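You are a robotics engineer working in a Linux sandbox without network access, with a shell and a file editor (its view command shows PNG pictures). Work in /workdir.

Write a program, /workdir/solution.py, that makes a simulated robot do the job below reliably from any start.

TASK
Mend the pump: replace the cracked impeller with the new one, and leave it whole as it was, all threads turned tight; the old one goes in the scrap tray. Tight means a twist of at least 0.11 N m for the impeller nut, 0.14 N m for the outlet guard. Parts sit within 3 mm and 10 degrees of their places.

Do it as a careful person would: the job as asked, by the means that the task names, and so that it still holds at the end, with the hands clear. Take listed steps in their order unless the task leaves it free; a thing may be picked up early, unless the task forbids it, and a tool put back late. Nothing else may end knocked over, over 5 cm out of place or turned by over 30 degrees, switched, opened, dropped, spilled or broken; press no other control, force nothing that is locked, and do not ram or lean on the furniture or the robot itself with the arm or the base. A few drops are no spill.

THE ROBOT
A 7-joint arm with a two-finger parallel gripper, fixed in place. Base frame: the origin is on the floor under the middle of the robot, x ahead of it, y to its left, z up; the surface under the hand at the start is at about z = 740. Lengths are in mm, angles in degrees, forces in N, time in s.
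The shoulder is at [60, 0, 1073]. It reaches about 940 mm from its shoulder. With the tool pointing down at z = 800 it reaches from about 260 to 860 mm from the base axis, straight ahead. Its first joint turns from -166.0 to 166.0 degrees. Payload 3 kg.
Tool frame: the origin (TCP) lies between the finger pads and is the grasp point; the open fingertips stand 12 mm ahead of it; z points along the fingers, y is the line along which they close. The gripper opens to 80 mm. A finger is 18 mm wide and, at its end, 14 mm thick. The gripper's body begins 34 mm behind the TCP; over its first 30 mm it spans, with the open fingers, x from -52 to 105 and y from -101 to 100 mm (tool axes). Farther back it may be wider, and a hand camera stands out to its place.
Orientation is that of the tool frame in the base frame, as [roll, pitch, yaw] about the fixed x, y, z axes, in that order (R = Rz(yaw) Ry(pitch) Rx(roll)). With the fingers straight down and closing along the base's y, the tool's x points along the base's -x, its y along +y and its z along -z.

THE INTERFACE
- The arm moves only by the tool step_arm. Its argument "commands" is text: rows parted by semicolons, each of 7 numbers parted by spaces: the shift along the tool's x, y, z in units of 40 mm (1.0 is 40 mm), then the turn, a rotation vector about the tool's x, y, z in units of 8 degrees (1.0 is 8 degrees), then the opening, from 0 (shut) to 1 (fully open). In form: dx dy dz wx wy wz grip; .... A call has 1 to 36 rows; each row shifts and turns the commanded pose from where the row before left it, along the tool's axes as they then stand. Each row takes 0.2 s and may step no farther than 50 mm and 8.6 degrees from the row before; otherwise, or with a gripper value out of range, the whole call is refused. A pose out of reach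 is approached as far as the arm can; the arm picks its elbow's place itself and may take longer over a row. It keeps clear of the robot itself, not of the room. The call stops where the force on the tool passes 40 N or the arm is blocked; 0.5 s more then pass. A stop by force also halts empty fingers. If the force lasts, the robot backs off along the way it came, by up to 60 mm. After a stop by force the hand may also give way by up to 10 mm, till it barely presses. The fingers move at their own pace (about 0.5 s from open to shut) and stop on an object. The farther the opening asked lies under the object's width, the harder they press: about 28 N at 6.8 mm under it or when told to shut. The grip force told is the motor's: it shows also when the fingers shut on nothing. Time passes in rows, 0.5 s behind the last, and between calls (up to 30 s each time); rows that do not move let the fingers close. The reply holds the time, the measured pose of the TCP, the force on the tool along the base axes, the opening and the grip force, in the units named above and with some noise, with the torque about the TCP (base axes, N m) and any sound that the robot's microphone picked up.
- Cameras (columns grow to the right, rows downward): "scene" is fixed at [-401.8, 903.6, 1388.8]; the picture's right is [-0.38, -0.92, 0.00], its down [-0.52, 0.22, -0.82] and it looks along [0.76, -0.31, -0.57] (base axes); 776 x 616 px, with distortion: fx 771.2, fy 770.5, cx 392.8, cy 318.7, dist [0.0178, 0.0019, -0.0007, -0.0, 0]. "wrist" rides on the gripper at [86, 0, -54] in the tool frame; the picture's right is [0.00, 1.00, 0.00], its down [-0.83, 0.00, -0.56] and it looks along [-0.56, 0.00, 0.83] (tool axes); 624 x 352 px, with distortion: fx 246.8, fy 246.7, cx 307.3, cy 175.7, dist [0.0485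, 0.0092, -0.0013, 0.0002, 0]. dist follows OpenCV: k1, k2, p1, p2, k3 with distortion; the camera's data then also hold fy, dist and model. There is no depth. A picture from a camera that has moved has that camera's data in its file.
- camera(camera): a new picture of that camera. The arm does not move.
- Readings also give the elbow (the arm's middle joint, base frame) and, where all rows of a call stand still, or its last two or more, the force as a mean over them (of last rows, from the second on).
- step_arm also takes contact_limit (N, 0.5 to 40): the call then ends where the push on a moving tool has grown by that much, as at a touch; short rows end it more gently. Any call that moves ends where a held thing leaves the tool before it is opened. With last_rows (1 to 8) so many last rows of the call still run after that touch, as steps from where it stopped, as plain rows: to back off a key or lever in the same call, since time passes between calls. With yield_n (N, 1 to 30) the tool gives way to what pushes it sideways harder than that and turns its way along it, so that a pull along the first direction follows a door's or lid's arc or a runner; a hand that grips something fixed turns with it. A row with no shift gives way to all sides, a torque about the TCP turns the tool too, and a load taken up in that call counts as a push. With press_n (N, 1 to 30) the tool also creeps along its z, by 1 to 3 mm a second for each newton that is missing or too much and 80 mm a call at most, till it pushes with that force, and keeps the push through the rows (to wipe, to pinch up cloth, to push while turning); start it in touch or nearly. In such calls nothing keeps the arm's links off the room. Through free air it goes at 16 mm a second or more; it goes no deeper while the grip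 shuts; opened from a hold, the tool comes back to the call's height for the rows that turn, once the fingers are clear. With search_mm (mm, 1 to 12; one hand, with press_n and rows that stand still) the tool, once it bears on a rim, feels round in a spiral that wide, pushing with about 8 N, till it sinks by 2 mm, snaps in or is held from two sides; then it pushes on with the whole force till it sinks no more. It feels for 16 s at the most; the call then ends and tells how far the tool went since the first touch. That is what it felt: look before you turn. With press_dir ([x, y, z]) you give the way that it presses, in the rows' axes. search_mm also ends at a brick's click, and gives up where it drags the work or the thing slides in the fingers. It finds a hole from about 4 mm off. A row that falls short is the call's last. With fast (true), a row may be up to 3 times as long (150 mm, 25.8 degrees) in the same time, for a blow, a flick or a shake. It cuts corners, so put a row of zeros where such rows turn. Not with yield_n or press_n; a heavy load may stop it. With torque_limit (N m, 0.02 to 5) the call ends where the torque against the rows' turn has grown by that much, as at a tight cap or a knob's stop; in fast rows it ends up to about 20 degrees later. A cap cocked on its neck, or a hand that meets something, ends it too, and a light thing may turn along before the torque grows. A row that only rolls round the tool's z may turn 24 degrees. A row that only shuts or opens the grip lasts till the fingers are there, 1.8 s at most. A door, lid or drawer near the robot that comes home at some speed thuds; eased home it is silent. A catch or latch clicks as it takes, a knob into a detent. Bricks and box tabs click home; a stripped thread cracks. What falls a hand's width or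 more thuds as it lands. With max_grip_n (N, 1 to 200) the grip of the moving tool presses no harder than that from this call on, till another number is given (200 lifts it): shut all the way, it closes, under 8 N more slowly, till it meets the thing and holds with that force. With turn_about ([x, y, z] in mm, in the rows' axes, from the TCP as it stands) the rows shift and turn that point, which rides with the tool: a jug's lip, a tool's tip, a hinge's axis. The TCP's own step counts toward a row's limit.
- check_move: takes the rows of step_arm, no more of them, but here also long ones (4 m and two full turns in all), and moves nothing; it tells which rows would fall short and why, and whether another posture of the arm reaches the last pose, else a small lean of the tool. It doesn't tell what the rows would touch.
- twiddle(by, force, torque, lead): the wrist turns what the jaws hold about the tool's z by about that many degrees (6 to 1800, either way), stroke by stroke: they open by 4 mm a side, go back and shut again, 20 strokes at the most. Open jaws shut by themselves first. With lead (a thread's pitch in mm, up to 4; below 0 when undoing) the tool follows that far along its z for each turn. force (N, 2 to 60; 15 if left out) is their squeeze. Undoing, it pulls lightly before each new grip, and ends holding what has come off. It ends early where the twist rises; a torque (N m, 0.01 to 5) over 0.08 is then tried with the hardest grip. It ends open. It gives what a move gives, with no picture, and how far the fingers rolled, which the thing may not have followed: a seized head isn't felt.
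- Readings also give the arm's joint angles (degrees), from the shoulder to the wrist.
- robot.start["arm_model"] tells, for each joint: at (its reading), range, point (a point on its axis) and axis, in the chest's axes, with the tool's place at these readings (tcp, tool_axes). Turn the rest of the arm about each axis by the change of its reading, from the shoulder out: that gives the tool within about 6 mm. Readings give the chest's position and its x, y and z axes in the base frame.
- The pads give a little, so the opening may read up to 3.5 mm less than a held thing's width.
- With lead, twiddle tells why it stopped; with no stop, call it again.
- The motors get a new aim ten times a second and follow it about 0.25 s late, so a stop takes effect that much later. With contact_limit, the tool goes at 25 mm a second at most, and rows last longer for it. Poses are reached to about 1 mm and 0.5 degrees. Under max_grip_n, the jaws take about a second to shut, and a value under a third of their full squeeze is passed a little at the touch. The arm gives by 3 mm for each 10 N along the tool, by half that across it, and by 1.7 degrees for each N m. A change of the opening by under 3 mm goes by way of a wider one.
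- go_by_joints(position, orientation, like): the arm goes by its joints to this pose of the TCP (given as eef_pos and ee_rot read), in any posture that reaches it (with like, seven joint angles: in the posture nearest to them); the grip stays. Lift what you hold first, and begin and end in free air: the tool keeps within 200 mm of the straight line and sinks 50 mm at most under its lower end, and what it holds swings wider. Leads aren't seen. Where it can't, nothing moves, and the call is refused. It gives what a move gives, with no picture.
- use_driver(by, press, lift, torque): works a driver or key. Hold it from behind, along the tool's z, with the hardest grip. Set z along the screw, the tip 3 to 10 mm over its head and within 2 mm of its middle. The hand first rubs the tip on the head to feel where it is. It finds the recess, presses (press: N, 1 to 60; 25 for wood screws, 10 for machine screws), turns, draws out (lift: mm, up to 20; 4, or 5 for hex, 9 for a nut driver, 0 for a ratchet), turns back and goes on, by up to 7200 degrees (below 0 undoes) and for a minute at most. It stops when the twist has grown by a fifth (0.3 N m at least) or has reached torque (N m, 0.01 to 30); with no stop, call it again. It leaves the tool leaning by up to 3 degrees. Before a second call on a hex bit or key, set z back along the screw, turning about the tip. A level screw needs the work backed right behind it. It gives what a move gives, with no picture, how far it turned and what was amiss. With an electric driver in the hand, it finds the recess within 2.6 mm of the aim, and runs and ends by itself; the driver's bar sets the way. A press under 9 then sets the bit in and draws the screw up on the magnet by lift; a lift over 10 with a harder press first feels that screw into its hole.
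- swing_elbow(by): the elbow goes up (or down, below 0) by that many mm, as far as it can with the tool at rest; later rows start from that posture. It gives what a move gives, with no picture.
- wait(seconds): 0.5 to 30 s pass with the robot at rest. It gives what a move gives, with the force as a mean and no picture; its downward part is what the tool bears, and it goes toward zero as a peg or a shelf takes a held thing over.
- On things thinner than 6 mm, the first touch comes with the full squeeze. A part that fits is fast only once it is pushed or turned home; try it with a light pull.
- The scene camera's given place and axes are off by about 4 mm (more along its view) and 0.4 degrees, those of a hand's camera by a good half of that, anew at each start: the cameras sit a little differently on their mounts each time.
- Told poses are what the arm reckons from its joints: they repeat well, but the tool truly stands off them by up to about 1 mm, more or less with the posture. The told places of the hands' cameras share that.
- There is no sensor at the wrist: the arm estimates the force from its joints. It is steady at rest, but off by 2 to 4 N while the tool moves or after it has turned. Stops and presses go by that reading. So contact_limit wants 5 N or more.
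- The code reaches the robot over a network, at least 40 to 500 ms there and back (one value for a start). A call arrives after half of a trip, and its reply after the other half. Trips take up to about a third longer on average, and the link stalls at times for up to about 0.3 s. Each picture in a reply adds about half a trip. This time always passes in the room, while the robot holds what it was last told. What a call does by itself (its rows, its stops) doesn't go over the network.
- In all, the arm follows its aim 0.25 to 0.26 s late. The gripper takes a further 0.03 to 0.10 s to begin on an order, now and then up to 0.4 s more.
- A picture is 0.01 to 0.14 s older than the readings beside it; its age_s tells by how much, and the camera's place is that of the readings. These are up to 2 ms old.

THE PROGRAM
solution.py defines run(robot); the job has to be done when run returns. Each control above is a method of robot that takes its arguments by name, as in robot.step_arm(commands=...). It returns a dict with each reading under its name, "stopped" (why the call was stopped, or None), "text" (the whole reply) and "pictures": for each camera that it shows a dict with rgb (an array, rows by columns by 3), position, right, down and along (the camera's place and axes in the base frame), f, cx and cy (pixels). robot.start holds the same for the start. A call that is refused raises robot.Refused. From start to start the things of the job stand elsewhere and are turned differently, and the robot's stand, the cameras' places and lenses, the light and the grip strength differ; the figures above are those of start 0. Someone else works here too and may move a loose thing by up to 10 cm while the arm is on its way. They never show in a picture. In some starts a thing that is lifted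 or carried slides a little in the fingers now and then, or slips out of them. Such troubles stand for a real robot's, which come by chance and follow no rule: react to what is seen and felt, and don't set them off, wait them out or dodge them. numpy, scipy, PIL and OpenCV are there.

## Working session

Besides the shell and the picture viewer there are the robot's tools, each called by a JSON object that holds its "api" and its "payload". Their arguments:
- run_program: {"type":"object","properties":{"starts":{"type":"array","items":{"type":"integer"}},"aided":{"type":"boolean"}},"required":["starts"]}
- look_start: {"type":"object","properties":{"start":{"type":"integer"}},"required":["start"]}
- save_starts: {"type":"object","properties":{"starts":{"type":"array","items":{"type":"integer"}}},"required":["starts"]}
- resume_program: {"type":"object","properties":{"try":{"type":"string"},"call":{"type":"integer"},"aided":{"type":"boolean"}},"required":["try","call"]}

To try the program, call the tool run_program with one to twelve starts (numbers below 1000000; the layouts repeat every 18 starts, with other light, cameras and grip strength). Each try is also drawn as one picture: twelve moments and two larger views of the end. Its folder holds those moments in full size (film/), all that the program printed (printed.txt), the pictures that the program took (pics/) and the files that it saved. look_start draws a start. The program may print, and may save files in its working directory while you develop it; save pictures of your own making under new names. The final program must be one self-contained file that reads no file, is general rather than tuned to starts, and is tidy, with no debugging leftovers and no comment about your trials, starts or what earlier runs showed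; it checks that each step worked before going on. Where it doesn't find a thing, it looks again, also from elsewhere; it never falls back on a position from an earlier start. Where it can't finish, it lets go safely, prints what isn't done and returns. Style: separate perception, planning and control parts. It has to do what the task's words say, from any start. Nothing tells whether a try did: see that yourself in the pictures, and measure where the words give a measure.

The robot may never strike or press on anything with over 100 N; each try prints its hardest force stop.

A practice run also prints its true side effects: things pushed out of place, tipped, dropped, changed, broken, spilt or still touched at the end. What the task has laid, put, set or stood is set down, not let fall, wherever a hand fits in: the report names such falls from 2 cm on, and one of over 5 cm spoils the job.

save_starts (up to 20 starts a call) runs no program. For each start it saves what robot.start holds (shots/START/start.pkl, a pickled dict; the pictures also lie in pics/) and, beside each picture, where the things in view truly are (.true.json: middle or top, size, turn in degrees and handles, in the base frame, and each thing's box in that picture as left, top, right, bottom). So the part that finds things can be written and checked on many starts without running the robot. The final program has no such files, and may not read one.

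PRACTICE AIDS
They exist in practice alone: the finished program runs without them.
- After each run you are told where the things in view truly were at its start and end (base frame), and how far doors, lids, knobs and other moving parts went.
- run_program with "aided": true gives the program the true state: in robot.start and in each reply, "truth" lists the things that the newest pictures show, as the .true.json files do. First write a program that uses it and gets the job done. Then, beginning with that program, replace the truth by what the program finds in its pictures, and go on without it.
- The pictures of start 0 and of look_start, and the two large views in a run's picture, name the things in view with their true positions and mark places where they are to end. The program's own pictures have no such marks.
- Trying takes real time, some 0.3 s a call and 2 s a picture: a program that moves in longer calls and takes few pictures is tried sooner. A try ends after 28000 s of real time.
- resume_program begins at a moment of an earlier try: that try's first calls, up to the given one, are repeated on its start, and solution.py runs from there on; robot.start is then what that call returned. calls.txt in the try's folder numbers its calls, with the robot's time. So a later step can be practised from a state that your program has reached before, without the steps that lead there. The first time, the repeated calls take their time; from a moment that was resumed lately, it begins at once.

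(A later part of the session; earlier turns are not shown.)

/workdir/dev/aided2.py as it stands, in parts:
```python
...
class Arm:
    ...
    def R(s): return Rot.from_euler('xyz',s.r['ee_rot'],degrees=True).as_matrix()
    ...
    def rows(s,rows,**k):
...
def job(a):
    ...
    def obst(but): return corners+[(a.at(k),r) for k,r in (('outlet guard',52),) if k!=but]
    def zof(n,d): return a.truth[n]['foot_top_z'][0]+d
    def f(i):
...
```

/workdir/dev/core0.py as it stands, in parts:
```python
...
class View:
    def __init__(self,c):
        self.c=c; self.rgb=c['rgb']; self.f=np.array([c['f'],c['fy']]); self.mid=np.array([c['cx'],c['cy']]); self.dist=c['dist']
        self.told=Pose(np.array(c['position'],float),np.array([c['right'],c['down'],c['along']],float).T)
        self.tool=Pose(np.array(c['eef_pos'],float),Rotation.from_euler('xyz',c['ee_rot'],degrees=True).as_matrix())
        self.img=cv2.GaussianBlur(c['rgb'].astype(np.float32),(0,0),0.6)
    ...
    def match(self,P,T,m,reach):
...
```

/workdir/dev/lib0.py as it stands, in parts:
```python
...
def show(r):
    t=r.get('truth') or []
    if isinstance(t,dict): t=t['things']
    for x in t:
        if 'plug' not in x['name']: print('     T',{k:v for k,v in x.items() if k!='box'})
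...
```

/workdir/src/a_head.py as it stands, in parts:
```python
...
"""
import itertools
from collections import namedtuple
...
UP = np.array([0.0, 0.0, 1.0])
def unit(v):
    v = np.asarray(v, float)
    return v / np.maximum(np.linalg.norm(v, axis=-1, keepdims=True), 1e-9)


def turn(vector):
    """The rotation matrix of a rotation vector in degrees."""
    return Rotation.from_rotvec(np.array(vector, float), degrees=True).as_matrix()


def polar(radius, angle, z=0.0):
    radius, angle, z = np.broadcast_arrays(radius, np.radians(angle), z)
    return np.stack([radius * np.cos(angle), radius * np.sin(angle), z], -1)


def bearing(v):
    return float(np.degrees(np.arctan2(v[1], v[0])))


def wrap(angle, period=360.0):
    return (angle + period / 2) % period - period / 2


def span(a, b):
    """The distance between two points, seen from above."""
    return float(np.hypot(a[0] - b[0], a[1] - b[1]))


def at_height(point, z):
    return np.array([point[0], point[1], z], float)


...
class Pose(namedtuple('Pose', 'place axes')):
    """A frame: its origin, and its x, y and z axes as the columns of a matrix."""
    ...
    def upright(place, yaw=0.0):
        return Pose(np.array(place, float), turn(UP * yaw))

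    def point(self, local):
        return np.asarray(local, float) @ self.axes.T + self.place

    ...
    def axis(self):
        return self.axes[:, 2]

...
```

View /tmp/a.png

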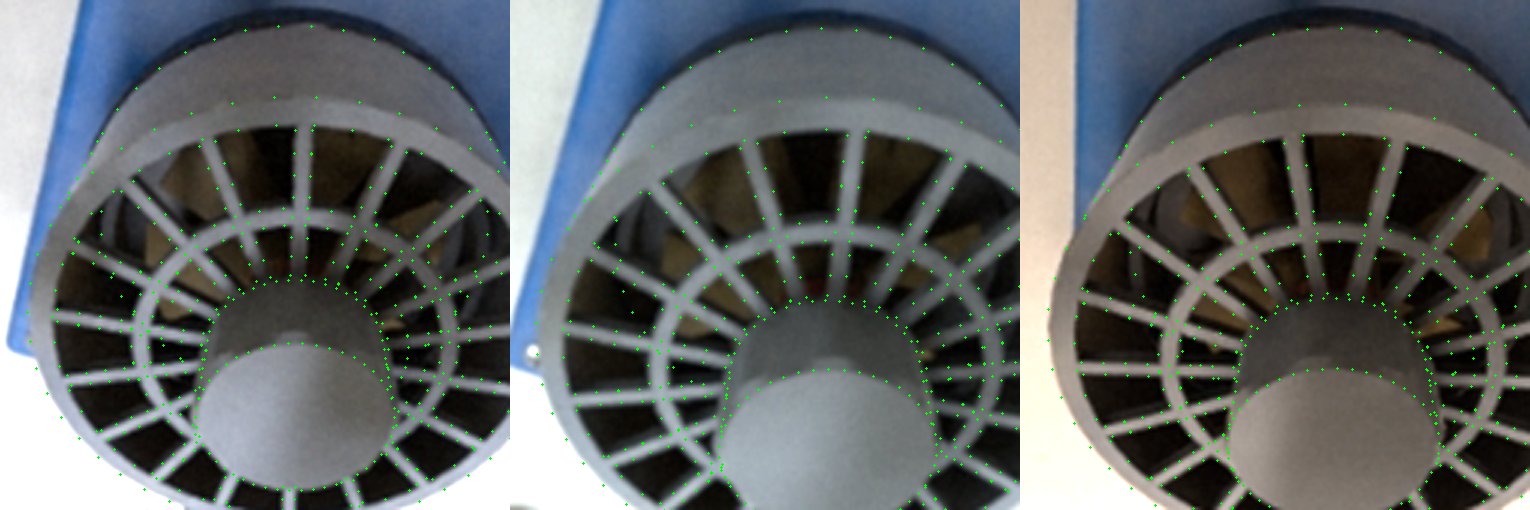

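```bash
cd /workdir && cat > src/b_shapes.py <<'EOF'


# ------------------------------------------------------------------------------------------------
# Shapes
# ------------------------------------------------------------------------------------------------

class Shape:
    """The edges and the bulk of a thing; its origin is the middle of its foot, z its axis.

    tubes: (inner radius, outer radius, foot, top); rings: painted or thin circles (radius, z);
    lines and the convex `vane` come `count` times round the axis.
    """

    def __init__(self, tubes=(), rings=(), lines=(), vane=None, count=1, spacing=3.0):
        self.tubes, self.count = tubes, count
        self.faces = None if vane is None else ConvexHull(vane).equations
        points, tangents = [], []
        for radius, z in [(r, z) for tube in tubes for r in tube[:2] for z in tube[2:] if r] + list(rings):
            angles = np.linspace(0, 360, max(16, int(2 * np.pi * radius / spacing)), endpoint=False)
            points.append(polar(radius, angles, z))
            tangents.append(polar(1.0, angles + 90))
        for k, line in itertools.product(range(count), lines):
            a, b = np.array(line, float) @ turn(UP * 360 * k / count).T
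            n = max(2, int(np.linalg.norm(b - a) / spacing))
            points.append(a + np.outer((np.arange(n) + 0.5) / n, b - a))
            tangents.append(np.tile(unit(b - a), (n, 1)))
        self.points, self.tangents = np.vstack(points), np.vstack(tangents)
        self.radius = np.hypot(*self.points[:, :2].T).max()
        self.height = self.points[:, 2].max()
        self.spacing = spacing

    def contains(self, points, skin=0.2):
        r, z = np.hypot(points[..., 0], points[..., 1]), points[..., 2]
        inside = np.zeros(r.shape, bool)
        for inner, outer, foot, top in self.tubes:
            inside |= (r > inner + skin * (inner > 0)) & (r < outer - skin) & (z > foot + skin) & (z < top - skin)
        if self.faces is not None:
            folded = polar(r, wrap(np.degrees(np.arctan2(points[..., 1], points[..., 0])), 360 / self.count), z)
            inside |= np.all(folded @ self.faces[:, :3].T + self.faces[:, 3] < -skin, -1)
        return inside

    def outline(self, eye):
        """The edge points and their tangents that are seen from `eye`, all in the own frame."""
        points, tangents = [self.points], [self.tangents]
        for _, outer, foot, top in self.tubes:
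            graze = np.degrees(np.arccos(min(1.0, outer / max(np.hypot(*eye[:2]), 1e-6))))
            heights = np.arange(foot + self.spacing / 2, top, self.spacing)
            for side in (-graze, graze) if graze > 0 else ():
                points.append(polar(outer, bearing(eye) + side, heights))
                tangents.append(np.tile(UP, (len(heights), 1)))
        points, tangents = np.vstack(points), np.vstack(tangents)
        if self.tubes:
            steps = np.r_[np.arange(0.8, 8, 0.8), np.arange(8, 2 * self.radius, 2.0)]
            seen = ~self.contains(points[:, None] + steps[:, None] * unit(eye - points)[:, None]).any(1)
            points, tangents = points[seen], tangents[seen]
        return points, tangents


def rectangle(half_x, half_y, z, corner):
    """Two sides of a rectangle with cut corners; a half turn gives the other two."""
    return [[(half_x, corner - half_y, z), (half_x, half_y - corner, z)],
            [(corner - half_x, half_y, z), (half_x - corner, half_y, z)]]


BLADE = polar([9.5, 9.5, 36, 36, 36], [-19, 19, -19, 0, 19], [1, 13, 4, 7, 10])
IMPELLER = Shape(tubes=[(4.6, 10, 0, 25)], vane=BLADE, count=6, spacing=2.0,
                 lines=BLADE[[[0, 2], [2, 3], [3, 4], [4, 1], [1, 2]]])
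GUARD = Shape(tubes=[(45.4, 49.8, 0, 42), (0, 16.9, 41, 60.8)], rings=[(27.8, 42), (31, 42)], count=18,
              lines=[[(a, y, 42), (b, y, 42)] for a, b in ((19, 27), (32, 45)) for y in (-1.35, 1.35)],
              spacing=4.0)
NUT = Shape(tubes=[(3.3, 11.4, 0, 14)], rings=[(4.7, 14), (4.7, 0)], spacing=1.5)
PLATE = Shape(lines=rectangle(68, 60.5, 0, 6), count=2)
TRAY = Shape(lines=rectangle(70, 60, 30, 10), count=2)
EOF
cat > src/c_see.py <<'EOF'


# ------------------------------------------------------------------------------------------------
# Perception
# ------------------------------------------------------------------------------------------------

def sample(image, pixels, order=cv2.INTER_LINEAR):
    """The image's values at an array of pixel positions of any shape."""
    flat = pixels.reshape(-1, 2).astype(np.float32)
    grid = np.resize(flat, (len(flat) // 1024 + 1, 1024, 2))
    values = cv2.remap(image, grid, None, order, borderMode=cv2.BORDER_REPLICATE)
    return values.reshape(-1, *image.shape[2:])[:len(flat)].reshape(pixels.shape[:-1] + image.shape[2:])


class View:
    """A picture with its camera. A wrist picture also has the tool's pose and the jaws' opening."""

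    def __init__(self, picture, tool=None, opening=0.0, mount=np.zeros(6)):
        self.image = cv2.GaussianBlur(np.asarray(picture['rgb'], np.float32), (0, 0), 0.6)
        self.size = np.array(self.image.shape[1::-1])
        self.focal = np.array([picture['f'], picture.get('fy', picture['f'])], float)
        self.middle = np.array([picture['cx'], picture['cy']], float)
        self.distortion = np.array(picture.get('dist', np.zeros(5)), float)
        axes = np.array([picture['right'], picture['down'], picture['along']], float).T
        self.camera = Pose(np.array(picture['position'], float), axes)
        self.tool, self.clear, self.grains = tool, np.ones(self.image.shape[:2], np.uint8), {}
        if tool is not None:
            self.camera = self.remounted(mount)
            for side in (-1, 1):
                corners = [(x, side * (opening / 2 + y), z) for x in (-10.5, 10.5) for y, z in FINGER_PROFILE]
                hull = cv2.convexHull(self.project(tool.point(corners)).round().astype(np.int32))
                cv2.fillConvexPoly(self.clear, hull, 0)

    def remounted(self, mount):
        """The camera's pose after a shift and a turn of its mount, both along the tool's axes."""
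        shift, twist = mount.reshape(2, 3) @ self.tool.axes.T
        return Pose(self.camera.place + shift, turn(twist) @ self.camera.axes)

    def project(self, points, camera=None):
        local = (camera or self.camera).local(points)
        depth = np.maximum(local[..., 2], 1.0)
        x, y = np.clip(local[..., 0] / depth, -3, 3), np.clip(local[..., 1] / depth, -3, 3)
        k1, k2, p1, p2, k3 = self.distortion
        r2 = x * x + y * y
        bend = np.maximum(1 + r2 * (k1 + r2 * (k2 + r2 * k3)), 0.7)
        return self.middle + self.focal * np.stack([x * bend + 2 * p1 * x * y + p2 * (r2 + 2 * x * x),
                                                    y * bend + 2 * p2 * x * y + p1 * (r2 + 2 * y * y)], -1)

    def ray(self, pixel):
        scaled = (np.asarray(pixel, float) - self.middle) / self.focal
        x, y = cv2.undistortPoints(scaled.reshape(1, 1, 2), np.eye(3), self.distortion)[0, 0]
        return unit(self.camera.axes @ [x, y, 1.0])

    def hit(self, pixel, z):
        ray = self.ray(pixel)
        return self.camera.place + ray * (z - self.camera.place[2]) / min(ray[2], -1e-3)

    def shows(self, pixels):
        inside = np.all((pixels > 2) & (pixels < self.size - 3), -1)
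        return inside & (sample(self.clear, pixels, cv2.INTER_NEAREST) > 0)

    def flatten(self, points):
        """The picture laid onto a grid of points, and where on the grid it has something to show."""
        pixels = self.project(points)
        return sample(self.image, pixels), self.shows(pixels)

    def grain(self, blur):
        """The way the edges run at each pixel, as a vector at twice the angle of their normal."""
        if blur not in self.grains:
            level = cv2.GaussianBlur(self.image.mean(2), (0, 0), 4)[..., None] + 20
            gx, gy = (cv2.Sobel(self.image, -1, *d) / 8 / level for d in ((1, 0), (0, 1)))
            xx, yy, xy = (cv2.GaussianBlur(p.sum(2), (0, 0), 0.7) for p in (gx * gx, gy * gy, gx * gy))
            field = np.dstack([xx - yy, 2 * xy]) / (xx + yy + EDGE_CONTRAST ** 2)[..., None]
            self.grains[blur] = cv2.GaussianBlur(field, (0, 0), blur) if blur else field
        return self.grains[blur]

    def normals(self, points, tangents):
        pixels = self.project(points)
        return pixels, unit(self.project(points + 0.2 * tangents) - pixels)[..., ::-1] * [-1, 1]

    def agreement(self, points, tangents, blur=0):
        """For each edge point: 1 on a like edge in the picture, about 0 elsewhere; and if it shows."""
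        pixels, normal = self.normals(points, tangents)
        grain, nx, ny = sample(self.grain(blur), pixels), normal[..., 0], normal[..., 1]
        shown = self.shows(pixels)
        return (grain[..., 0] * (nx * nx - ny * ny) + grain[..., 1] * 2 * nx * ny) * shown, shown

    def nearest_edges(self, points, tangents, reach):
        """The picture's edges within `reach` pixels of these: their places, normals and weights."""
        pixels, normal = self.normals(points, tangents)
        along, steps = normal[:, ::-1] * [1, -1], np.arange(-reach - 1, reach + 1.01, 0.5)
        profile = sum(sample(self.image, (pixels + k * along)[:, None] + steps[:, None] * normal[:, None],
                             cv2.INTER_CUBIC) for k in (-1, 0, 1)) / 3
        slope = np.linalg.norm(profile[:, 2:] - profile[:, :-2], axis=-1) / (profile.mean((1, 2))[:, None] + 20)
        before, here, after, steps = slope[:, :-2], slope[:, 1:-1], slope[:, 2:], steps[2:-2]
        peaks = (here >= before) & (here > after)
        best = np.arange(len(pixels)), np.argmax(peaks * np.sqrt(here) * np.exp(-(steps / reach) ** 2), 1)
        bulge = np.minimum(before[best] - 2 * here[best] + after[best], -1e-9)
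        offset = steps[best[1]] + np.clip(0.25 * (before[best] - after[best]) / bulge, -0.25, 0.25)
        weight = peaks.any(1) * self.shows(pixels) * here[best] / (here[best] + 2 * EDGE_CONTRAST)
        return pixels + offset[:, None] * normal, normal, weight


def edges_of(shape, pose, view):
    points, tangents = shape.outline(pose.local(view.camera.place))
    return pose.point(points), tangents @ pose.axes.T


def likeness(shape, pose, views):
    """How well the pictures show the shape at this pose: near 1 if fully, near 0 if not at all."""
    scores, shown = np.hstack([view.agreement(*edges_of(shape, pose, view)) for view in views])
    return float(scores.sum() / max(shown.sum(), 0.5 * len(shown)))


def fit(shape, pose, views, slack, reaches=(4, 3, 2, 1.5), axes=np.eye(3), mount_slack=np.zeros(6)):
    """Draws a pose onto the pictures' edges; returns it with the correction of the camera's mount.

    slack: how far the pose may be off, as shifts along and turns about `axes` (0 holds one fast).
    """
    scale = np.r_[slack, mount_slack]
    free = np.flatnonzero(scale)
    pivot = pose.point([0, 0, shape.height / 2])

    def unpack(x):
        change = np.zeros(12)
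        change[free] = x * scale[free]
        twist = turn(axes @ change[3:6])
        return Pose(pivot + twist @ (pose.place - pivot) + axes @ change[:3], twist @ pose.axes), change[6:]

    def cameras(mount):
        return [view.remounted(mount) if mount.any() else view.camera for view in views]

    def misses(x, matches):
        trial, mount = unpack(x)
        return np.concatenate([((view.project(trial.point(points), camera) - targets) * normal).sum(1)
                               for view, camera, (points, targets, normal, _) in zip(views, cameras(mount), matches)])

    x = np.zeros(len(free))
    for reach in reaches:
        (trial, mount), matches = unpack(x), []
        for view, camera in zip(views, cameras(mount)):
            moved = copy.copy(view)
            moved.camera = camera
            points, tangents = edges_of(shape, trial, moved)
            matches.append((trial.local(points), *moved.nearest_edges(points, tangents, reach)))
        strength = np.concatenate([match[3] for match in matches])
        miss = misses(x, matches)
        slopes = np.stack([misses(x + 1e-3 * e, matches) - miss for e in np.eye(len(x))], 1) / 1e-3
        step = np.zeros(len(x))
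        for width in (reach, reach / 2, reach / 3, reach / 3):
            weighted = slopes.T * strength / (1 + ((miss + slopes @ step) / width) ** 2)
            step = -np.linalg.solve(weighted @ slopes + 2 * np.eye(len(x)), weighted @ miss + 2 * x)
        x = x + step
    return unpack(x)


def plan_grid(middle, half, cell, axes=np.eye(3)):
    k = np.arange(-round(half / cell), round(half / cell) + 1) * cell
    return np.asarray(middle, float) + k[None, :, None] * axes[:, 0] + k[:, None, None] * axes[:, 1]


def correlate(image, kernel):
    return cv2.filter2D(image.astype(np.float32), -1, kernel.astype(np.float32), borderType=cv2.BORDER_CONSTANT)


def rosette(view, grid, count, inner, outer):
    """How much the picture looks like `count` bright spokes round each grid point (complex)."""
    cell = np.linalg.norm(grid[0, 1] - grid[0, 0])
    image, shown = view.flatten(grid)
    shade = np.log(image.mean(2) + 8)
    shade = (shade - cv2.GaussianBlur(shade, (0, 0), np.pi * (inner + outer) / (2 * count * cell))) * shown
    k = np.arange(-int(outer / cell), int(outer / cell) + 1) * cell
    offsets = k[None] + 1j * k[:, None]
    ring = (abs(offsets) > inner) & (abs(offsets) < outer)
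    ring, phase = ring / ring.sum(), count * np.angle(offsets)
    wave = correlate(shade, ring * np.cos(phase)) + 1j * correlate(shade, ring * np.sin(phase))
    return wave / np.sqrt(np.maximum(correlate(shade ** 2, ring), 0) + 0.03 ** 2)


def summits(score, spread, most):
    """The indices of the highest local maxima of a map."""
    found = np.argwhere((score == ndimage.maximum_filter(score, spread)) & (score > 0))
    return sorted(map(tuple, found), key=lambda index: -score[index])[:most]
EOF
sed -i 's/^import itertools$/import copy\nimport itertools/; /least_squares/d' src/a_head.py
cat >> src/b_shapes.py <<'EOF'
FINGER_PROFILE = [(-1, 13), (15, 13), (-1, -12), (8, -36), (34, -36), (28, -16)]
EDGE_CONTRAST = 0.03
EOF
cat > dev/lib.py <<'EOF'
import glob,pickle,sys,os,json,time
for _f in sorted(glob.glob('/workdir/src/[a-e]_*.py')): exec(compile(open(_f).read(),_f,'exec'))
np.set_printoptions(suppress=True,linewidth=170,precision=2)
def load(f,mount=np.zeros(6)):
    c=pickle.load(open(f,'rb'))
    if c['rgb'].shape[0]>500: v=View(c)
    else: v=View(c,Pose(np.array(c['eef_pos'],float),Rotation.from_euler('xyz',c['ee_rot'],degrees=True).as_matrix()),c['width'],mount)
    v.truth={x['name']:x for x in (c.get('truth') or []) if 'centre' in x}; v.holding=c.get('holding'); v.file=f
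    return v
def files(run,tag): return sorted(glob.glob(f'{run}/*_{tag}.pkl'),key=lambda f:int(os.path.basename(f).split('_')[0]))
def tpose(t): return Pose.upright([*t['centre'][:2],t['foot_top_z'][0]],t['yaw'])
def overlay(v,shape,pose,size=380,half=None,dots=True):
    P=pose.point([0,0,shape.height/2]); u=v.project(P); s=(half or shape.radius*1.35+5)*v.focal[0]/v.camera.local(P)[2]; k=size/2/s
    im=cv2.warpAffine(v.image[:,:,::-1].copy(),np.array([[k,0,size/2-k*u[0]],[0,k,size/2-k*u[1]]]),(size,size),flags=cv2.INTER_CUBIC)
    im=np.ascontiguousarray((255*np.clip(im/np.percentile(im,99.5),0,1)**0.8).astype(np.uint8))
    if dots:
        uv=v.project(edges_of(shape,pose,v)[0])
        for q,ok in zip((uv-u)*k+size/2,v.shows(uv)): cv2.circle(im,tuple(int(round(a)) for a in q),1,(0,255,0) if ok else (0,0,255),-1)
    return im
def label(im,t): cv2.putText(im,t,(3,14),0,0.45,(255,255,0),1); return im
def sheet(ims,cols,out='/tmp/a.png'):
    ims=list(ims)
    while len(ims)%cols: ims.append(np.zeros_like(ims[0]))
    cv2.imwrite(out,np.vstack([np.hstack(ims[i:i+cols]) for i in range(0,len(ims),cols)]))
RUNS=sorted(glob.glob('/workdir/runs/025_start*'))+['/workdir/runs/015_start5']
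EOF
cat > dev/cal.py <<'EOF'
import sys; sys.path.insert(0,'/workdir/dev')
from lib import *
out={}
for run in RUNS:
    t0=time.time(); V=[load(f) for f in files(run,'cal')]; t=V[0].truth['outlet guard']; A=[];B=[];ph=0
    for v in V:
        g=plan_grid([*t['centre'][:2],852],60,0.75); h=rosette(v,g,18,19,45); i=summits(abs(h),9,1)[0]; ph+=h[i]
        A.append(np.c_[np.eye(2),-v.tool.axes[:2,:2]]); B.append(g[i][:2])
    y=np.linalg.lstsq(np.vstack(A),np.concatenate(B),rcond=None)[0]; m0=np.r_[y[2:],0,0,0,0]
    V=[load(f,m0) for f in files(run,'cal')]
    p,m=fit(GUARD,Pose.upright([*y[:2],810],np.degrees(np.angle(ph))/18),V,[3,3,0,0,0,5],(4,3,2,1.5,1.5),mount_slack=[2,2,2,.25,.25,.25]); m=m+m0
    V=[load(f,m) for f in files(run,'cal')]
    pl,_=fit(PLATE,Pose.upright([*p.place[:2],800],-45),V,[1,1,3,0,0,5])
    print(run[-7:],p.place[:2]-t['centre'][:2],round(wrap(p.yaw+45,20),2),m,round(likeness(GUARD,p,V),2),'plate',pl.place-p.place,round(pl.yaw,1),round(likeness(PLATE,pl,V),2),round(time.time()-t0,1))
    out[run]=(p.place,m)
pickle.dump(out,open('/workdir/dev/mounts.pkl','wb'))
ims=[]
for f in files(run,'cal')[:1]+files(run,'grip_nut')+files(run,'grip_ard')+files(run,'pre_ler')[:1]:
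    v=load(f,m); im=v.image[:,:,::-1].clip(0,255).astype(np.uint8).copy(); cs,_=cv2.findContours(1-v.clear,cv2.RETR_LIST,cv2.CHAIN_APPROX_NONE); cv2.drawContours(im,cs,-1,(0,255,0),1); ims.append(im)
sheet(ims,2)
EOF
python3 dev/cal.py
```

```text
start10 [0.05 0.03] 0.0 [-0.2  -0.34 -0.85 -0.13 -0.19  0.02] 0.73 plate [ -0.1   -0.16 -10.87] -44.8 0.54 0.3
start11 [ 0.05 -0.57] 0.25 [-0.13 -0.37 -0.1  -0.21  0.    0.05] 0.73 plate [  0.27  -0.19 -11.06] -44.6 0.53 0.3
start12 [ 0.07 -0.01] -0.22 [-0.05 -0.51 -2.22 -0.43 -0.1   0.04] 0.73 plate [  0.09   0.13 -10.86] -44.8 0.58 0.3
start13 [0.46 0.3 ] -0.12 [ 0.04  1.32 -3.92 -0.06 -0.03 -0.01] 0.72 plate [ -0.29  -0.52 -10.58] -44.2 0.55 0.3
start14 [-0.51  0.15] -0.17 [ 2.31 -1.23 -4.    0.12 -0.18 -0.03] 0.73 plate [ -0.02  -0.27 -10.66] -44.4 0.58 0.3
start15 [-0.64  0.49] -0.16 [-3.04 -2.67  4.32  0.09 -0.15 -0.01] 0.73 plate [ -0.29  -0.06 -10.96] -43.9 0.56 0.3
start16 [0.23 0.32] 0.16 [-1.18  1.77 -0.69  0.12  0.01  0.03] 0.73 plate [  0.35  -0.29 -10.71] -44.6 0.52 0.3
_start4 [0.12 0.47] -0.08 [-1.49  0.36  1.35  0.06 -0.19  0.04] 0.72 plate [  0.08  -0.59 -11.04] -44.0 0.51 0.3
_start6 [0.11 0.14] 0.11 [-0.72  0.45  3.04 -0.18 -0.25  0.03] 0.74 plate [  0.18  -0.12 -11.2 ] -44.8 0.53 0.3
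_start7 [ 0.2  -0.17] 0.15 [ 2.58 -2.52 -3.36 -0.26 -0.13 -0.02] 0.73 plate [ -0.19  -0.65 -10.59] -44.0 0.56 0.3
_start8 [ 0.27 -0.34] -0.25 [-1.32  1.14  1.34 -0.14  0.17 -0.01] 0.73 plate [ -0.39  -0.68 -10.82] -44.3 0.57 0.3
_start9 [-0.19 -0.03] 0.27 [-0.21  0.87  0.18  0.02 -0.37 -0.01] 0.74 plate [ -0.11  -0.04 -11.15] -44.3 0.55 0.3
_start5 [-0.17  1.19] -0.09 [ 0.48 -0.92 -0.88  0.03 -0.15 -0.01] 0.73 plate [ -0.52   0.02 -11.09] -43.7 0.57 0.3
```

View /tmp/a.png

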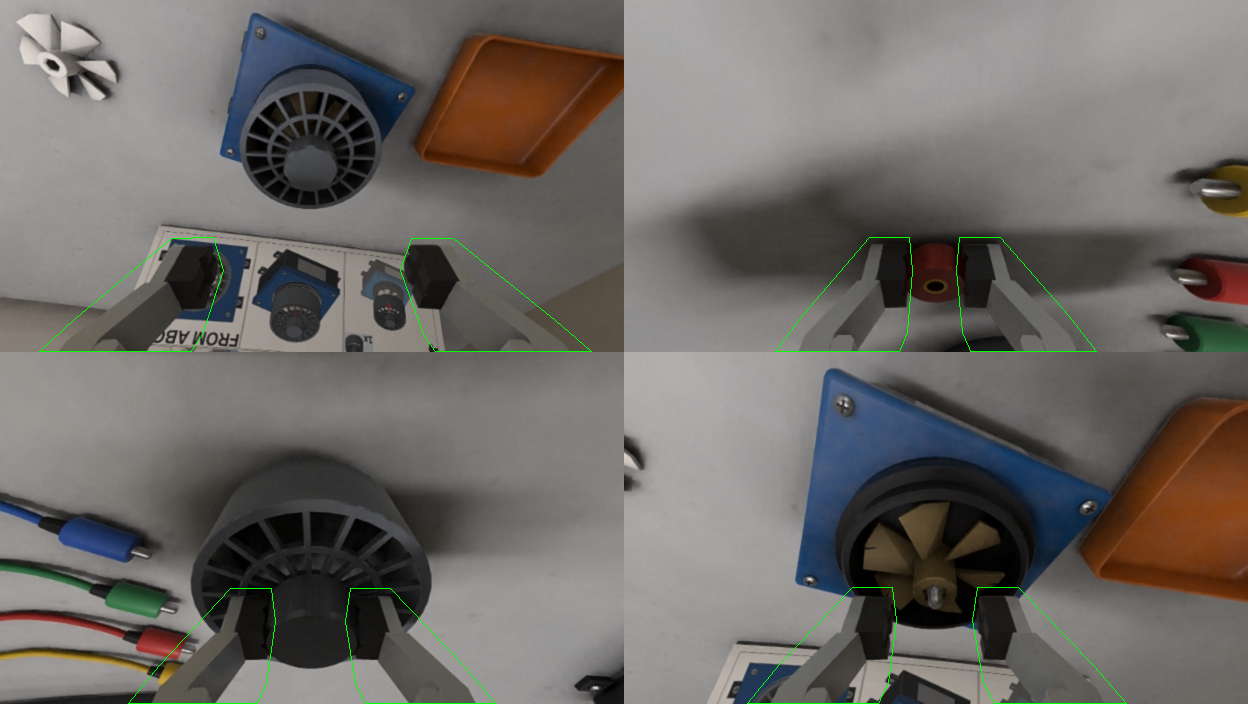

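```bash
cd /workdir && cat > dev/geo_imp.py <<'EOF'
import sys; sys.path.insert(0,'/workdir/dev')
from lib import *
from scipy.optimize import least_squares
MT=pickle.load(open('dev/mounts.pkl','rb'))
L=[[0, 2], [2, 3], [3, 4], [4, 1], [1, 2]]
def imp(q):
    B=polar(q[0:5],q[5:10],q[10:15]); return B,Shape(tubes=[(q[15],q[16],0,q[17])],vane=B,count=6,spacing=2.0,lines=B[L])
q0=np.array([9.5,9.5,36,36,36,-19,19,-19,0,19,1,13,4,7,10,4.6,10,25.]); q=q0.copy()
S=[]
for run in RUNS:
    m=MT[run][1]; V=[]
    for tag in ('far_ler','near_ler','pre_ler','grip_ler','down_nut','put_nut','near_nut'):
        for f in files(run,tag):
            v=load(f,m); t=v.truth.get('new impeller')
            if t and t['foot_top_z'][0]==740 and t['tilt']==0 and tag!='grip_ler' and np.linalg.norm(v.camera.place-t['centre'])<230 and v.shows(v.project(np.array([t['centre']])))[0]: V.append(v); T=t
    if V: S.append([V,tpose(T),T])
print([len(s[0]) for s in S])
for it in range(6):
    B,sh=imp(q); reach=(3,3,2,2,1.5,1.5)[it]; rows=[]
    for s in S:
        s[1],_=fit(sh,s[1],s[0],[1,1,0,0,0,0],(reach,reach))
        for v in s[0]:
            eye=s[1].local(v.camera.place)
            for k in range(6):
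                for e,(i,j) in enumerate(L):
                    u=(np.arange(8)+.5)/8; C=B@turn(UP*60*k).T; P=C[i]+u[:,None]*(C[j]-C[i])
                    st=np.arange(0.8,70,1.); ok=~sh.contains(P[:,None]+st[:,None]*unit(eye-P)[:,None]).any(1)&(np.hypot(*P[:,:2].T)>10.5)
                    if ok.any(): rows.append((v,s[1],k,i,j,u[ok],*v.nearest_edges(s[1].point(P[ok]),np.tile(unit(C[j]-C[i])@s[1].axes.T,(ok.sum(),1)),reach)))
    def res(y):
        B=polar(y[0:5],y[5:10],y[10:15]); R=[(y-q0[:15])*np.r_[3,3,np.ones(13)*.2]]
        for v,p,k,i,j,u,e,n,w in rows:
            C=B@turn(UP*60*k).T; R.append(w*((v.project(p.point(C[i]+u[:,None]*(C[j]-C[i])))-e)*n).sum(1))
        return np.concatenate(R)
    q[:15]=least_squares(res,q[:15],loss='soft_l1',f_scale=0.3,max_nfev=3).x
print(q); B,sh=imp(q); ims=[]
for V,p,T in S:
    p,_=fit(sh,p,V,[1,1,0,0,0,5],(2,1.5)); print(p.place-tpose(T).place,round(wrap(p.yaw-T['yaw'],60),1),round(likeness(sh,p,V),2),end=' | ')
for V,p,T in S[:4]: ims+=[overlay(V[-1],sh,p),overlay(V[0],sh,p)]
sheet(ims,4)
EOF
time python3 dev/geo_imp.py
```

```text
[3, 3, 3, 3, 4, 3, 4, 5, 4, 4, 4, 5]
[  9.51   9.1   34.87  35.98  35.03 -25.18  27.26 -18.9    0.11  19.17   2.73  13.29   2.43   6.74  11.     4.6   10.    25.  ]
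[ 0.39 -0.16  0.  ] 0.2 0.76 | [ 0.11 -0.73  0.  ] 0.1 0.77 | [-0.96  0.36  0.  ] 0.3 0.74 | [ 0.26 -0.52  0.  ] 0.1 0.72 | [-0.84 -0.64  0.  ] -0.2 0.7 | [-0.23 -0.61  0.  ] -0.3 0.77 | [ 0.16 -0.23  0.  ] 0.1 0.71 | [-0.22  0.37  0.  ] -0.2 0.72 | [ 0.23 -0.51  0.  ] 0.4 0.74 | [-0.48 -0.84  0.  ] 0.1 0.76 | [ 0.19 -0.65  0.  ] 0.1 0.72 | [-0.26  1.22  0.  ] -0.1 0.72 | 
real	0m20.624s
user	0m21.501s
sys	0m0.266s
```

View /tmp/a.png

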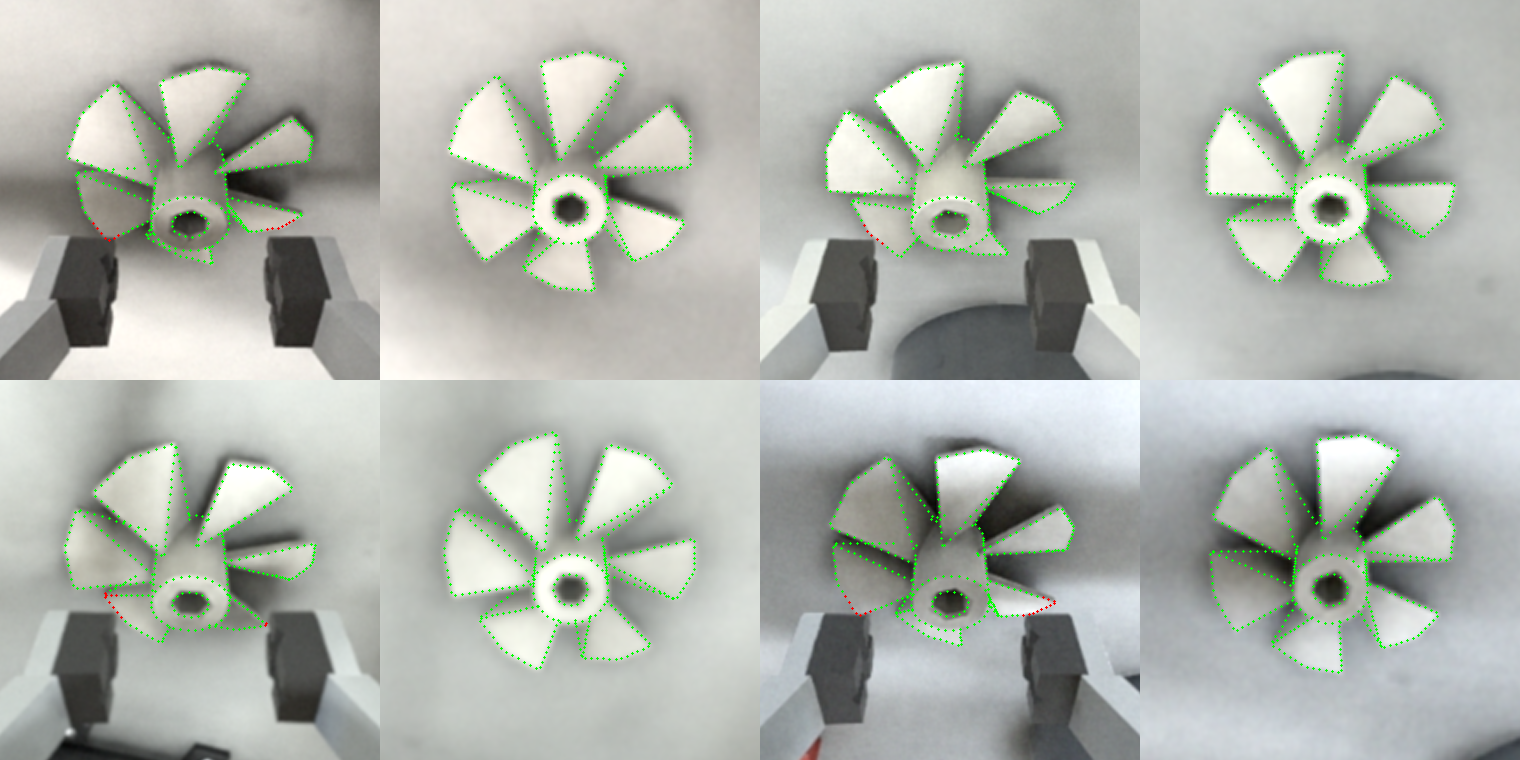

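```bash
cd /workdir && sed -i 's/^BLADE = .*/BLADE = polar([9.3, 9.3, 35, 36, 35], [-26, 27, -19, 0, 19], [1.5, 13.3, 2.5, 6.7, 11])/' src/b_shapes.py && cat > /tmp/t.py <<'EOF'
import sys; sys.path.insert(0,'/workdir/dev')
from lib import *
MT=pickle.load(open('dev/mounts.pkl','rb'))
def hsv(v):
    im=v.image; px=im[::4,::4].reshape(-1,3); s=1-px.min(1)/(px.max(1)+1); grey=np.median(px[(s<0.3)&(px.max(1)>50)],0)
    return cv2.cvtColor((im/grey).astype(np.float32),cv2.COLOR_RGB2HSV),grey
D={}
def add(k,v,P):
    uv=v.project(P); ok=v.shows(uv)
    if ok.mean()>0.7:
        h,g=hsv(v); x=sample(h,uv[ok],cv2.INTER_NEAREST); x[:,0]=wrap(x[:,0]-60)+60; D.setdefault(k,[]).append(np.median(x,0))
A=np.arange(0,360,20)
for run in RUNS:
    for f in glob.glob(run+'/*.pkl'):
        tag=f.split('_',2)[-1][:-4]
        if tag not in ('survey','scene','far_nut','near_nut','pre_nut','lift_nut','open','far_ler','put_ler','lift_ler','shaft'): continue
        v=load(f,MT[run][1]); T=v.truth; sc='S' if v.tool is None else 'W'; g=MT[run][0]
        if tag in ('far_nut','near_nut','pre_nut','lift_nut','open') and 'impeller nut' in T: add('nut '+tag,v,tpose(T['impeller nut']).point(polar(8.,A,14)))
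        if tag in ('survey','put_ler') and 'scrap tray' in T: add('tray '+tag,v,tpose(T['scrap tray']).point(polar(48.,A,4)))
        if tag in ('far_ler','put_ler','lift_ler','open') and 'cracked impeller' in T: add('old '+tag,v,tpose(T['cracked impeller']).point(polar(26.,np.arange(0,360,60)+3,9)))
        if tag in ('far_ler','survey') and 'new impeller' in T: add('new '+tag,v,tpose(T['new impeller']).point(polar(26.,np.arange(0,360,60)+3,9)))
        if tag in ('open',): add('plate',v,Pose.upright(at_height(g,799),-45).point(polar(68.,[30,150,210,330,45,135,225,315],0)))
for k in sorted(D): x=np.array(D[k]); print(k,len(x),'H',np.percentile(x[:,0],[0,5,50,95,100]),'S',np.percentile(x[:,1],[0,5,50,100]),'V',np.percentile(x[:,2],[0,50,100]))
EOF
python3 /tmp/t.py
```

```text
new far_ler 15 H [22.63 25.94 33.45 43.16 53.78] S [0.02 0.02 0.04 0.07] V [0.88 1.19 1.83]
new survey 24 H [-108.51  -26.66   28.17  124.01  157.8 ] S [0.   0.01 0.01 0.03] V [1.39 1.52 1.76]
nut far_nut 12 H [3.23 3.31 5.04 6.32 6.87] S [0.58 0.59 0.71 0.76] V [0.77 1.06 1.15]
nut lift_nut 25 H [0.14 2.33 6.78 8.18 9.5 ] S [0.38 0.41 0.61 0.72] V [0.31 0.48 0.68]
nut near_nut 13 H [4.76 4.84 5.88 6.82 6.88] S [0.62 0.63 0.74 0.79] V [0.61 0.93 1.16]
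nut open 39 H [1.69 2.86 6.04 6.98 7.17] S [0.45 0.5  0.76 0.8 ] V [0.53 0.89 1.11]
nut pre_nut 25 H [4.17 5.08 5.89 6.91 8.06] S [0.47 0.49 0.68 0.77] V [0.4  0.67 0.91]
old far_ler 14 H [28.13 33.58 38.24 39.09 39.31] S [0.46 0.47 0.48 0.73] V [0.49 0.67 0.77]
old lift_ler 1 H [30.55 30.55 30.55 30.55 30.55] S [0.63 0.63 0.63 0.63] V [0.74 0.74 0.74]
old open 39 H [35.77 36.8  37.49 38.47 39.  ] S [0.45 0.46 0.49 0.55] V [0.44 0.65 0.79]
old put_ler 12 H [36.84 37.03 37.79 39.83 39.97] S [0.41 0.42 0.47 0.5 ] V [0.67 0.79 0.83]
plate 39 H [213.32 213.39 214.05 215.91 216.54] S [0.5  0.52 0.66 0.7 ] V [0.67 0.82 0.95]
tray put_ler 12 H [22.75 22.91 23.83 24.66 25.  ] S [0.75 0.75 0.78 0.81] V [0.81 0.89 0.97]
tray survey 26 H [19.93 21.3  22.99 23.72 24.21] S [0.59 0.62 0.75 0.81] V [0.86 1.08 1.48]
```

```bash
cd /workdir && python3 - <<'EOF'
s=open('src/b_shapes.py').read()
s=s.replace("""FINGER_PROFILE =""",'''
# Colours as (hue from, hue to, least saturation), once the picture is balanced on its greys.
RED, ORANGE, TAN, BLUE = (-12, 14, 0.35), (16, 30, 0.5), (30, 48, 0.28), (200, 230, 0.4)

# grip: height of the TCP over the foot when held; width: across the jaws; pitch: of its thread;
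# seat: height of the foot over the bench when fitted; spokes: (height, inner and outer radius).
Part = namedtuple('Part', 'name shape colour spokes grip width pitch seat')
OUTLET_GUARD = Part('outlet guard', GUARD, None, (42, 19, 45), 56.0, 34.0, 4.0, 70.0)
IMPELLER_NUT = Part('impeller nut', NUT, RED, None, 13.5, 22.5, 1.0, 92.0)
OLD_IMPELLER = Part('cracked impeller', IMPELLER, TAN, (8, 15, 35), 27.0, 19.0, 0.0, 67.0)
NEW_IMPELLER = Part('new impeller', IMPELLER, None, (8, 15, 35), 27.0, 19.0, 0.0, 67.0)

FINGER_PROFILE =''')
open('src/b_shapes.py','w').write(s)
s=open('src/c_see.py').read()
s=s.replace("""        self.size = np.array""","""        pixels = self.image[::4, ::4].reshape(-1, 3)
        greys = pixels[(pixels.min(1) > 0.7 * pixels.max(1)) & (pixels.max(1) > 50)]
        self.hsv = cv2.cvtColor(self.image / np.median(greys if len(greys) else pixels + 1, 0), cv2.COLOR_RGB2HSV)
        self.size = np.array""")
s=s.replace('''    def grain(self''','''    def tinted(self, points, colour):
        """Which of these points show in the colour, and which show at all."""
        pixels = self.project(points)
        hue, saturation, value = np.moveaxis(sample(self.hsv, pixels, cv2.INTER_NEAREST), -1, 0)
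        shown = self.shows(pixels)
        return shown & ((hue - colour[0]) % 360 < colour[1] - colour[0]) & (saturation > colour[2]) & (value > 0.1), shown

    def grain(self''')
s+='''

def disc_share(mask, radius, cell):
    k = np.arange(-int(radius / cell), int(radius / cell) + 1) * cell
    disc = np.hypot(k[None], k[:, None]) <= radius
    return correlate(mask, disc / disc.sum())


def hints(part, views, middle, half, heights, most=4):
    """Places where the part may stand, best first, with its foot at one of these heights."""
    shape, cell, found = part.shape, 1.5, []
    lift = part.spokes[0] if part.spokes else shape.height / 2
    for z in heights:
        grid = plan_grid(at_height(middle, z + lift), half + shape.radius, cell)
        total, count = 0.0, 0.0
        for view in views:
            tinted, shown = view.tinted(grid, part.colour or BLUE)
            if part.spokes:
                cue = abs(rosette(view, grid, shape.count, *part.spokes[1:]))
            else:
                cue = np.maximum(disc_share(tinted, 11, cell) - 1.5 * disc_share(tinted, 32, cell), 0)
            if part.spokes and part.colour:
                cue *= np.minimum(1.0, 3 * disc_share(tinted, shape.radius, cell))
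            total, count = total + cue, count + disc_share(shown, shape.radius, cell)
        score = total / np.maximum(count, max(0.6, 0.4 * len(views)))
        found += [(score[index], grid[index] - UP * lift) for index in summits(score, 15, most)]
    places = []
    for _, place in sorted(found, key=lambda hint: -hint[0]):
        if span(place, middle) <= 1.42 * half and all(np.linalg.norm(place - other) > 12 for other in places):
            places.append(place)
    return places[:most]


def slide(shape, pose, views, shifts, blur, thinning=2):
    """The best of these shifts of the pose, with its score."""
    scores, shown, count = 0.0, 0, 0
    for view in views:
        points, tangents = (a[::thinning] for a in edges_of(shape, pose, view))
        score, seen = view.agreement(points + shifts[:, None], tangents, blur)
        scores, shown, count = scores + score.sum(1), shown + seen.sum(1), count + len(points)
    scores = scores / np.maximum(shown, 0.5 * count)
    return scores.max(), Pose(pose.place + shifts[scores.argmax()], pose.axes)


def colour_fits(part, pose, views):
    """Whether the thing at this pose has the part's colour; the pale parts are neither red nor tan."""
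    skin = pose.point(polar(8.0, np.arange(0, 360, 20), np.c_[[0.15, 0.5, 0.9]] * part.shape.height))
    if part.shape is IMPELLER:
        skin = pose.point(polar(np.c_[[20.0, 28.0]], np.arange(0, 360, 60), 7.0))
    tinted, shown = np.sum([np.sum(view.tinted(skin, part.colour or TAN), (1, 2)) for view in views], 0)
    return (tinted > 0.4 * shown) == (part.colour is not None) or part.shape is GUARD


def find_standing(part, views, middle, half, heights):
    """The likeness and the pose of the part, if it stands about upright near there."""
    shape, best = part.shape, (0.0, None)
    spins = np.arange(0, 360 / shape.count, 180 / shape.radius * 1.5) if shape.count > 1 else [0.0]
    shifts = plan_grid(np.zeros(3), 6, 1.5).reshape(-1, 3)
    for place in hints(part, views, middle, half, heights):
        pose = max((slide(shape, Pose.upright(place, spin), views, shifts, 1.0) for spin in spins),
                   key=lambda trial: trial[0])[1]
        pose, _ = fit(shape, pose, views, [3, 3, 0, 0, 0, 5 * (shape.count > 1)], (3, 2, 1.5))
        score = likeness(shape, pose, views) * colour_fits(part, pose, views)
        if score > best[0]:
            best = score, pose
        if score > SURE:
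            break
    return best
'''
open('src/c_see.py','w').write(s)
open('src/b_shapes.py','a').write("SURE = 0.55\n")
EOF
cat > dev/test_find.py <<'EOF'
import sys; sys.path.insert(0,'/workdir/dev')
from lib import *
MT=pickle.load(open('dev/mounts.pkl','rb'))
PARTS={p.name:p for p in (OUTLET_GUARD,IMPELLER_NUT,OLD_IMPELLER,NEW_IMPELLER)}
CASES=[('survey','new impeller',300),('survey','outlet guard',300),('scene','new impeller',300),('scene','outlet guard',300),('scene','impeller nut',200),('far_ler','new impeller',120),('near_ler','new impeller',120),('far_ler','cracked impeller',60),('put_ler','cracked impeller',80),('far_nut','impeller nut',120),('near_nut','impeller nut',120),('pre_nut','impeller nut',30),('open','impeller nut',30),('far_ard','outlet guard',120),('near_ard','outlet guard',60),('pre_ard','outlet guard',30),('fitted','new impeller',20),('done_nut','impeller nut',20)]
rng=np.random.default_rng(0)
for tag,name,half in CASES:
    R=[]; bad=[]; t0=time.time()
    for run in RUNS:
        for f in files(run,tag)[:3]:
            v=load(f,MT[run][1]); t=v.truth.get(name)
            if not t or t['tilt']>3 or (name=='impeller nut' and tag=='scene' and t['centre'][2]>760): continue
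            T=tpose(t)
            if np.mean(v.shows(v.project(T.point(PARTS[name].shape.points))))<0.7: continue
            if tag in('far_ler','near_ler') and span(v.tool.place,T.place)>60: continue
            sc,p=find_standing(PARTS[name],[v],T.place+np.r_[rng.uniform(-.5,.5,2)*half,0],half,[T.place[2]])
            e=999 if p is None else span(p.place,T.place); c=PARTS[name].shape.count
            ey=0 if p is None or c==1 else abs(wrap(p.yaw-T.yaw,360/c))
            if e>(20 if tag=='scene' else 4): bad.append((f[14:],round(sc,2),round(e)))
            else: R.append((sc,e,ey))
    R=np.array(R); print(tag,name,len(R),'score',np.percentile(R[:,0],[0,10,50]),'err',np.percentile(R[:,1],[50,100]),'yaw',R[:,2].max().round(1),f'{(time.time()-t0)/len(R):.2f}s',len(bad),bad[:4])
EOF
python3 dev/test_find.py
```

```text
survey new impeller 25 score [0.6  0.62 0.67] err [1.02 2.62] yaw 0.7 0.19s 0 []
survey outlet guard 36 score [0.63 0.68 0.7 ] err [1.09 2.15] yaw 3.6 0.16s 0 []
scene new impeller 22 score [0.52 0.55 0.62] err [ 7.24 18.99] yaw 0.9 0.52s 16 [('025_start11/14_scene.pkl', np.float64(0.14), 385), ('025_start11/23_scene.pkl', np.float64(0.17), 374), ('025_start12/14_scene.pkl', np.float64(0.15), 218), ('025_start13/14_scene.pkl', np.float64(0.2), 220)]
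scene outlet guard 29 score [0.31 0.5  0.6 ] err [ 7.43 19.43] yaw 1.6 0.24s 1 [('025_start8/23_scene.pkl', np.float64(0.05), 337)]
scene impeller nut 10 score [0.7  0.71 0.76] err [ 8.13 17.61] yaw 0.0 0.16s 2 [('025_start12/23_scene.pkl', 0.0, 999), ('025_start13/23_scene.pkl', 0.0, 999)]
far_ler new impeller 12 score [0.7  0.71 0.74] err [0.7  1.58] yaw 0.8 0.11s 0 []
near_ler new impeller 12 score [0.71 0.71 0.75] err [0.73 1.32] yaw 0.6 0.11s 0 []
far_ler cracked impeller 12 score [0.74 0.75 0.76] err [0.43 1.24] yaw 0.4 0.10s 0 []
put_ler cracked impeller 12 score [0.71 0.71 0.73] err [0.65 1.44] yaw 0.7 0.09s 0 []
far_nut impeller nut 12 score [0.81 0.82 0.83] err [0.6  1.54] yaw 0.0 0.05s 0 []
near_nut impeller nut 12 score [0.77 0.77 0.83] err [0.6  1.23] yaw 0.0 0.06s 1 [('025_start6/47_near_nut.pkl', np.float64(0.84), 6)]
pre_nut impeller nut 25 score [0.65 0.67 0.75] err [0.55 1.33] yaw 0.0 0.05s 0 []
open impeller nut 39 score [0.66 0.69 0.76] err [0.44 1.09] yaw 0.0 0.05s 0 []
far_ard outlet guard 17 score [0.58 0.61 0.65] err [0.58 1.34] yaw 3.3 0.09s 0 []
near_ard outlet guard 18 score [0.57 0.66 0.7 ] err [0.53 1.29] yaw 4.1 0.08s 0 []
pre_ard outlet guard 29 score [0.57 0.68 0.71] err [0.53 1.27] yaw 3.6 0.08s 0 []
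fitted new impeller 12 score [0.72 0.74 0.77] err [0.62 1.48] yaw 1.0 0.10s 0 []
done_nut impeller nut 12 score [0.65 0.66 0.69] err [0.46 1.07] yaw 0.0 0.06s 0 []
```

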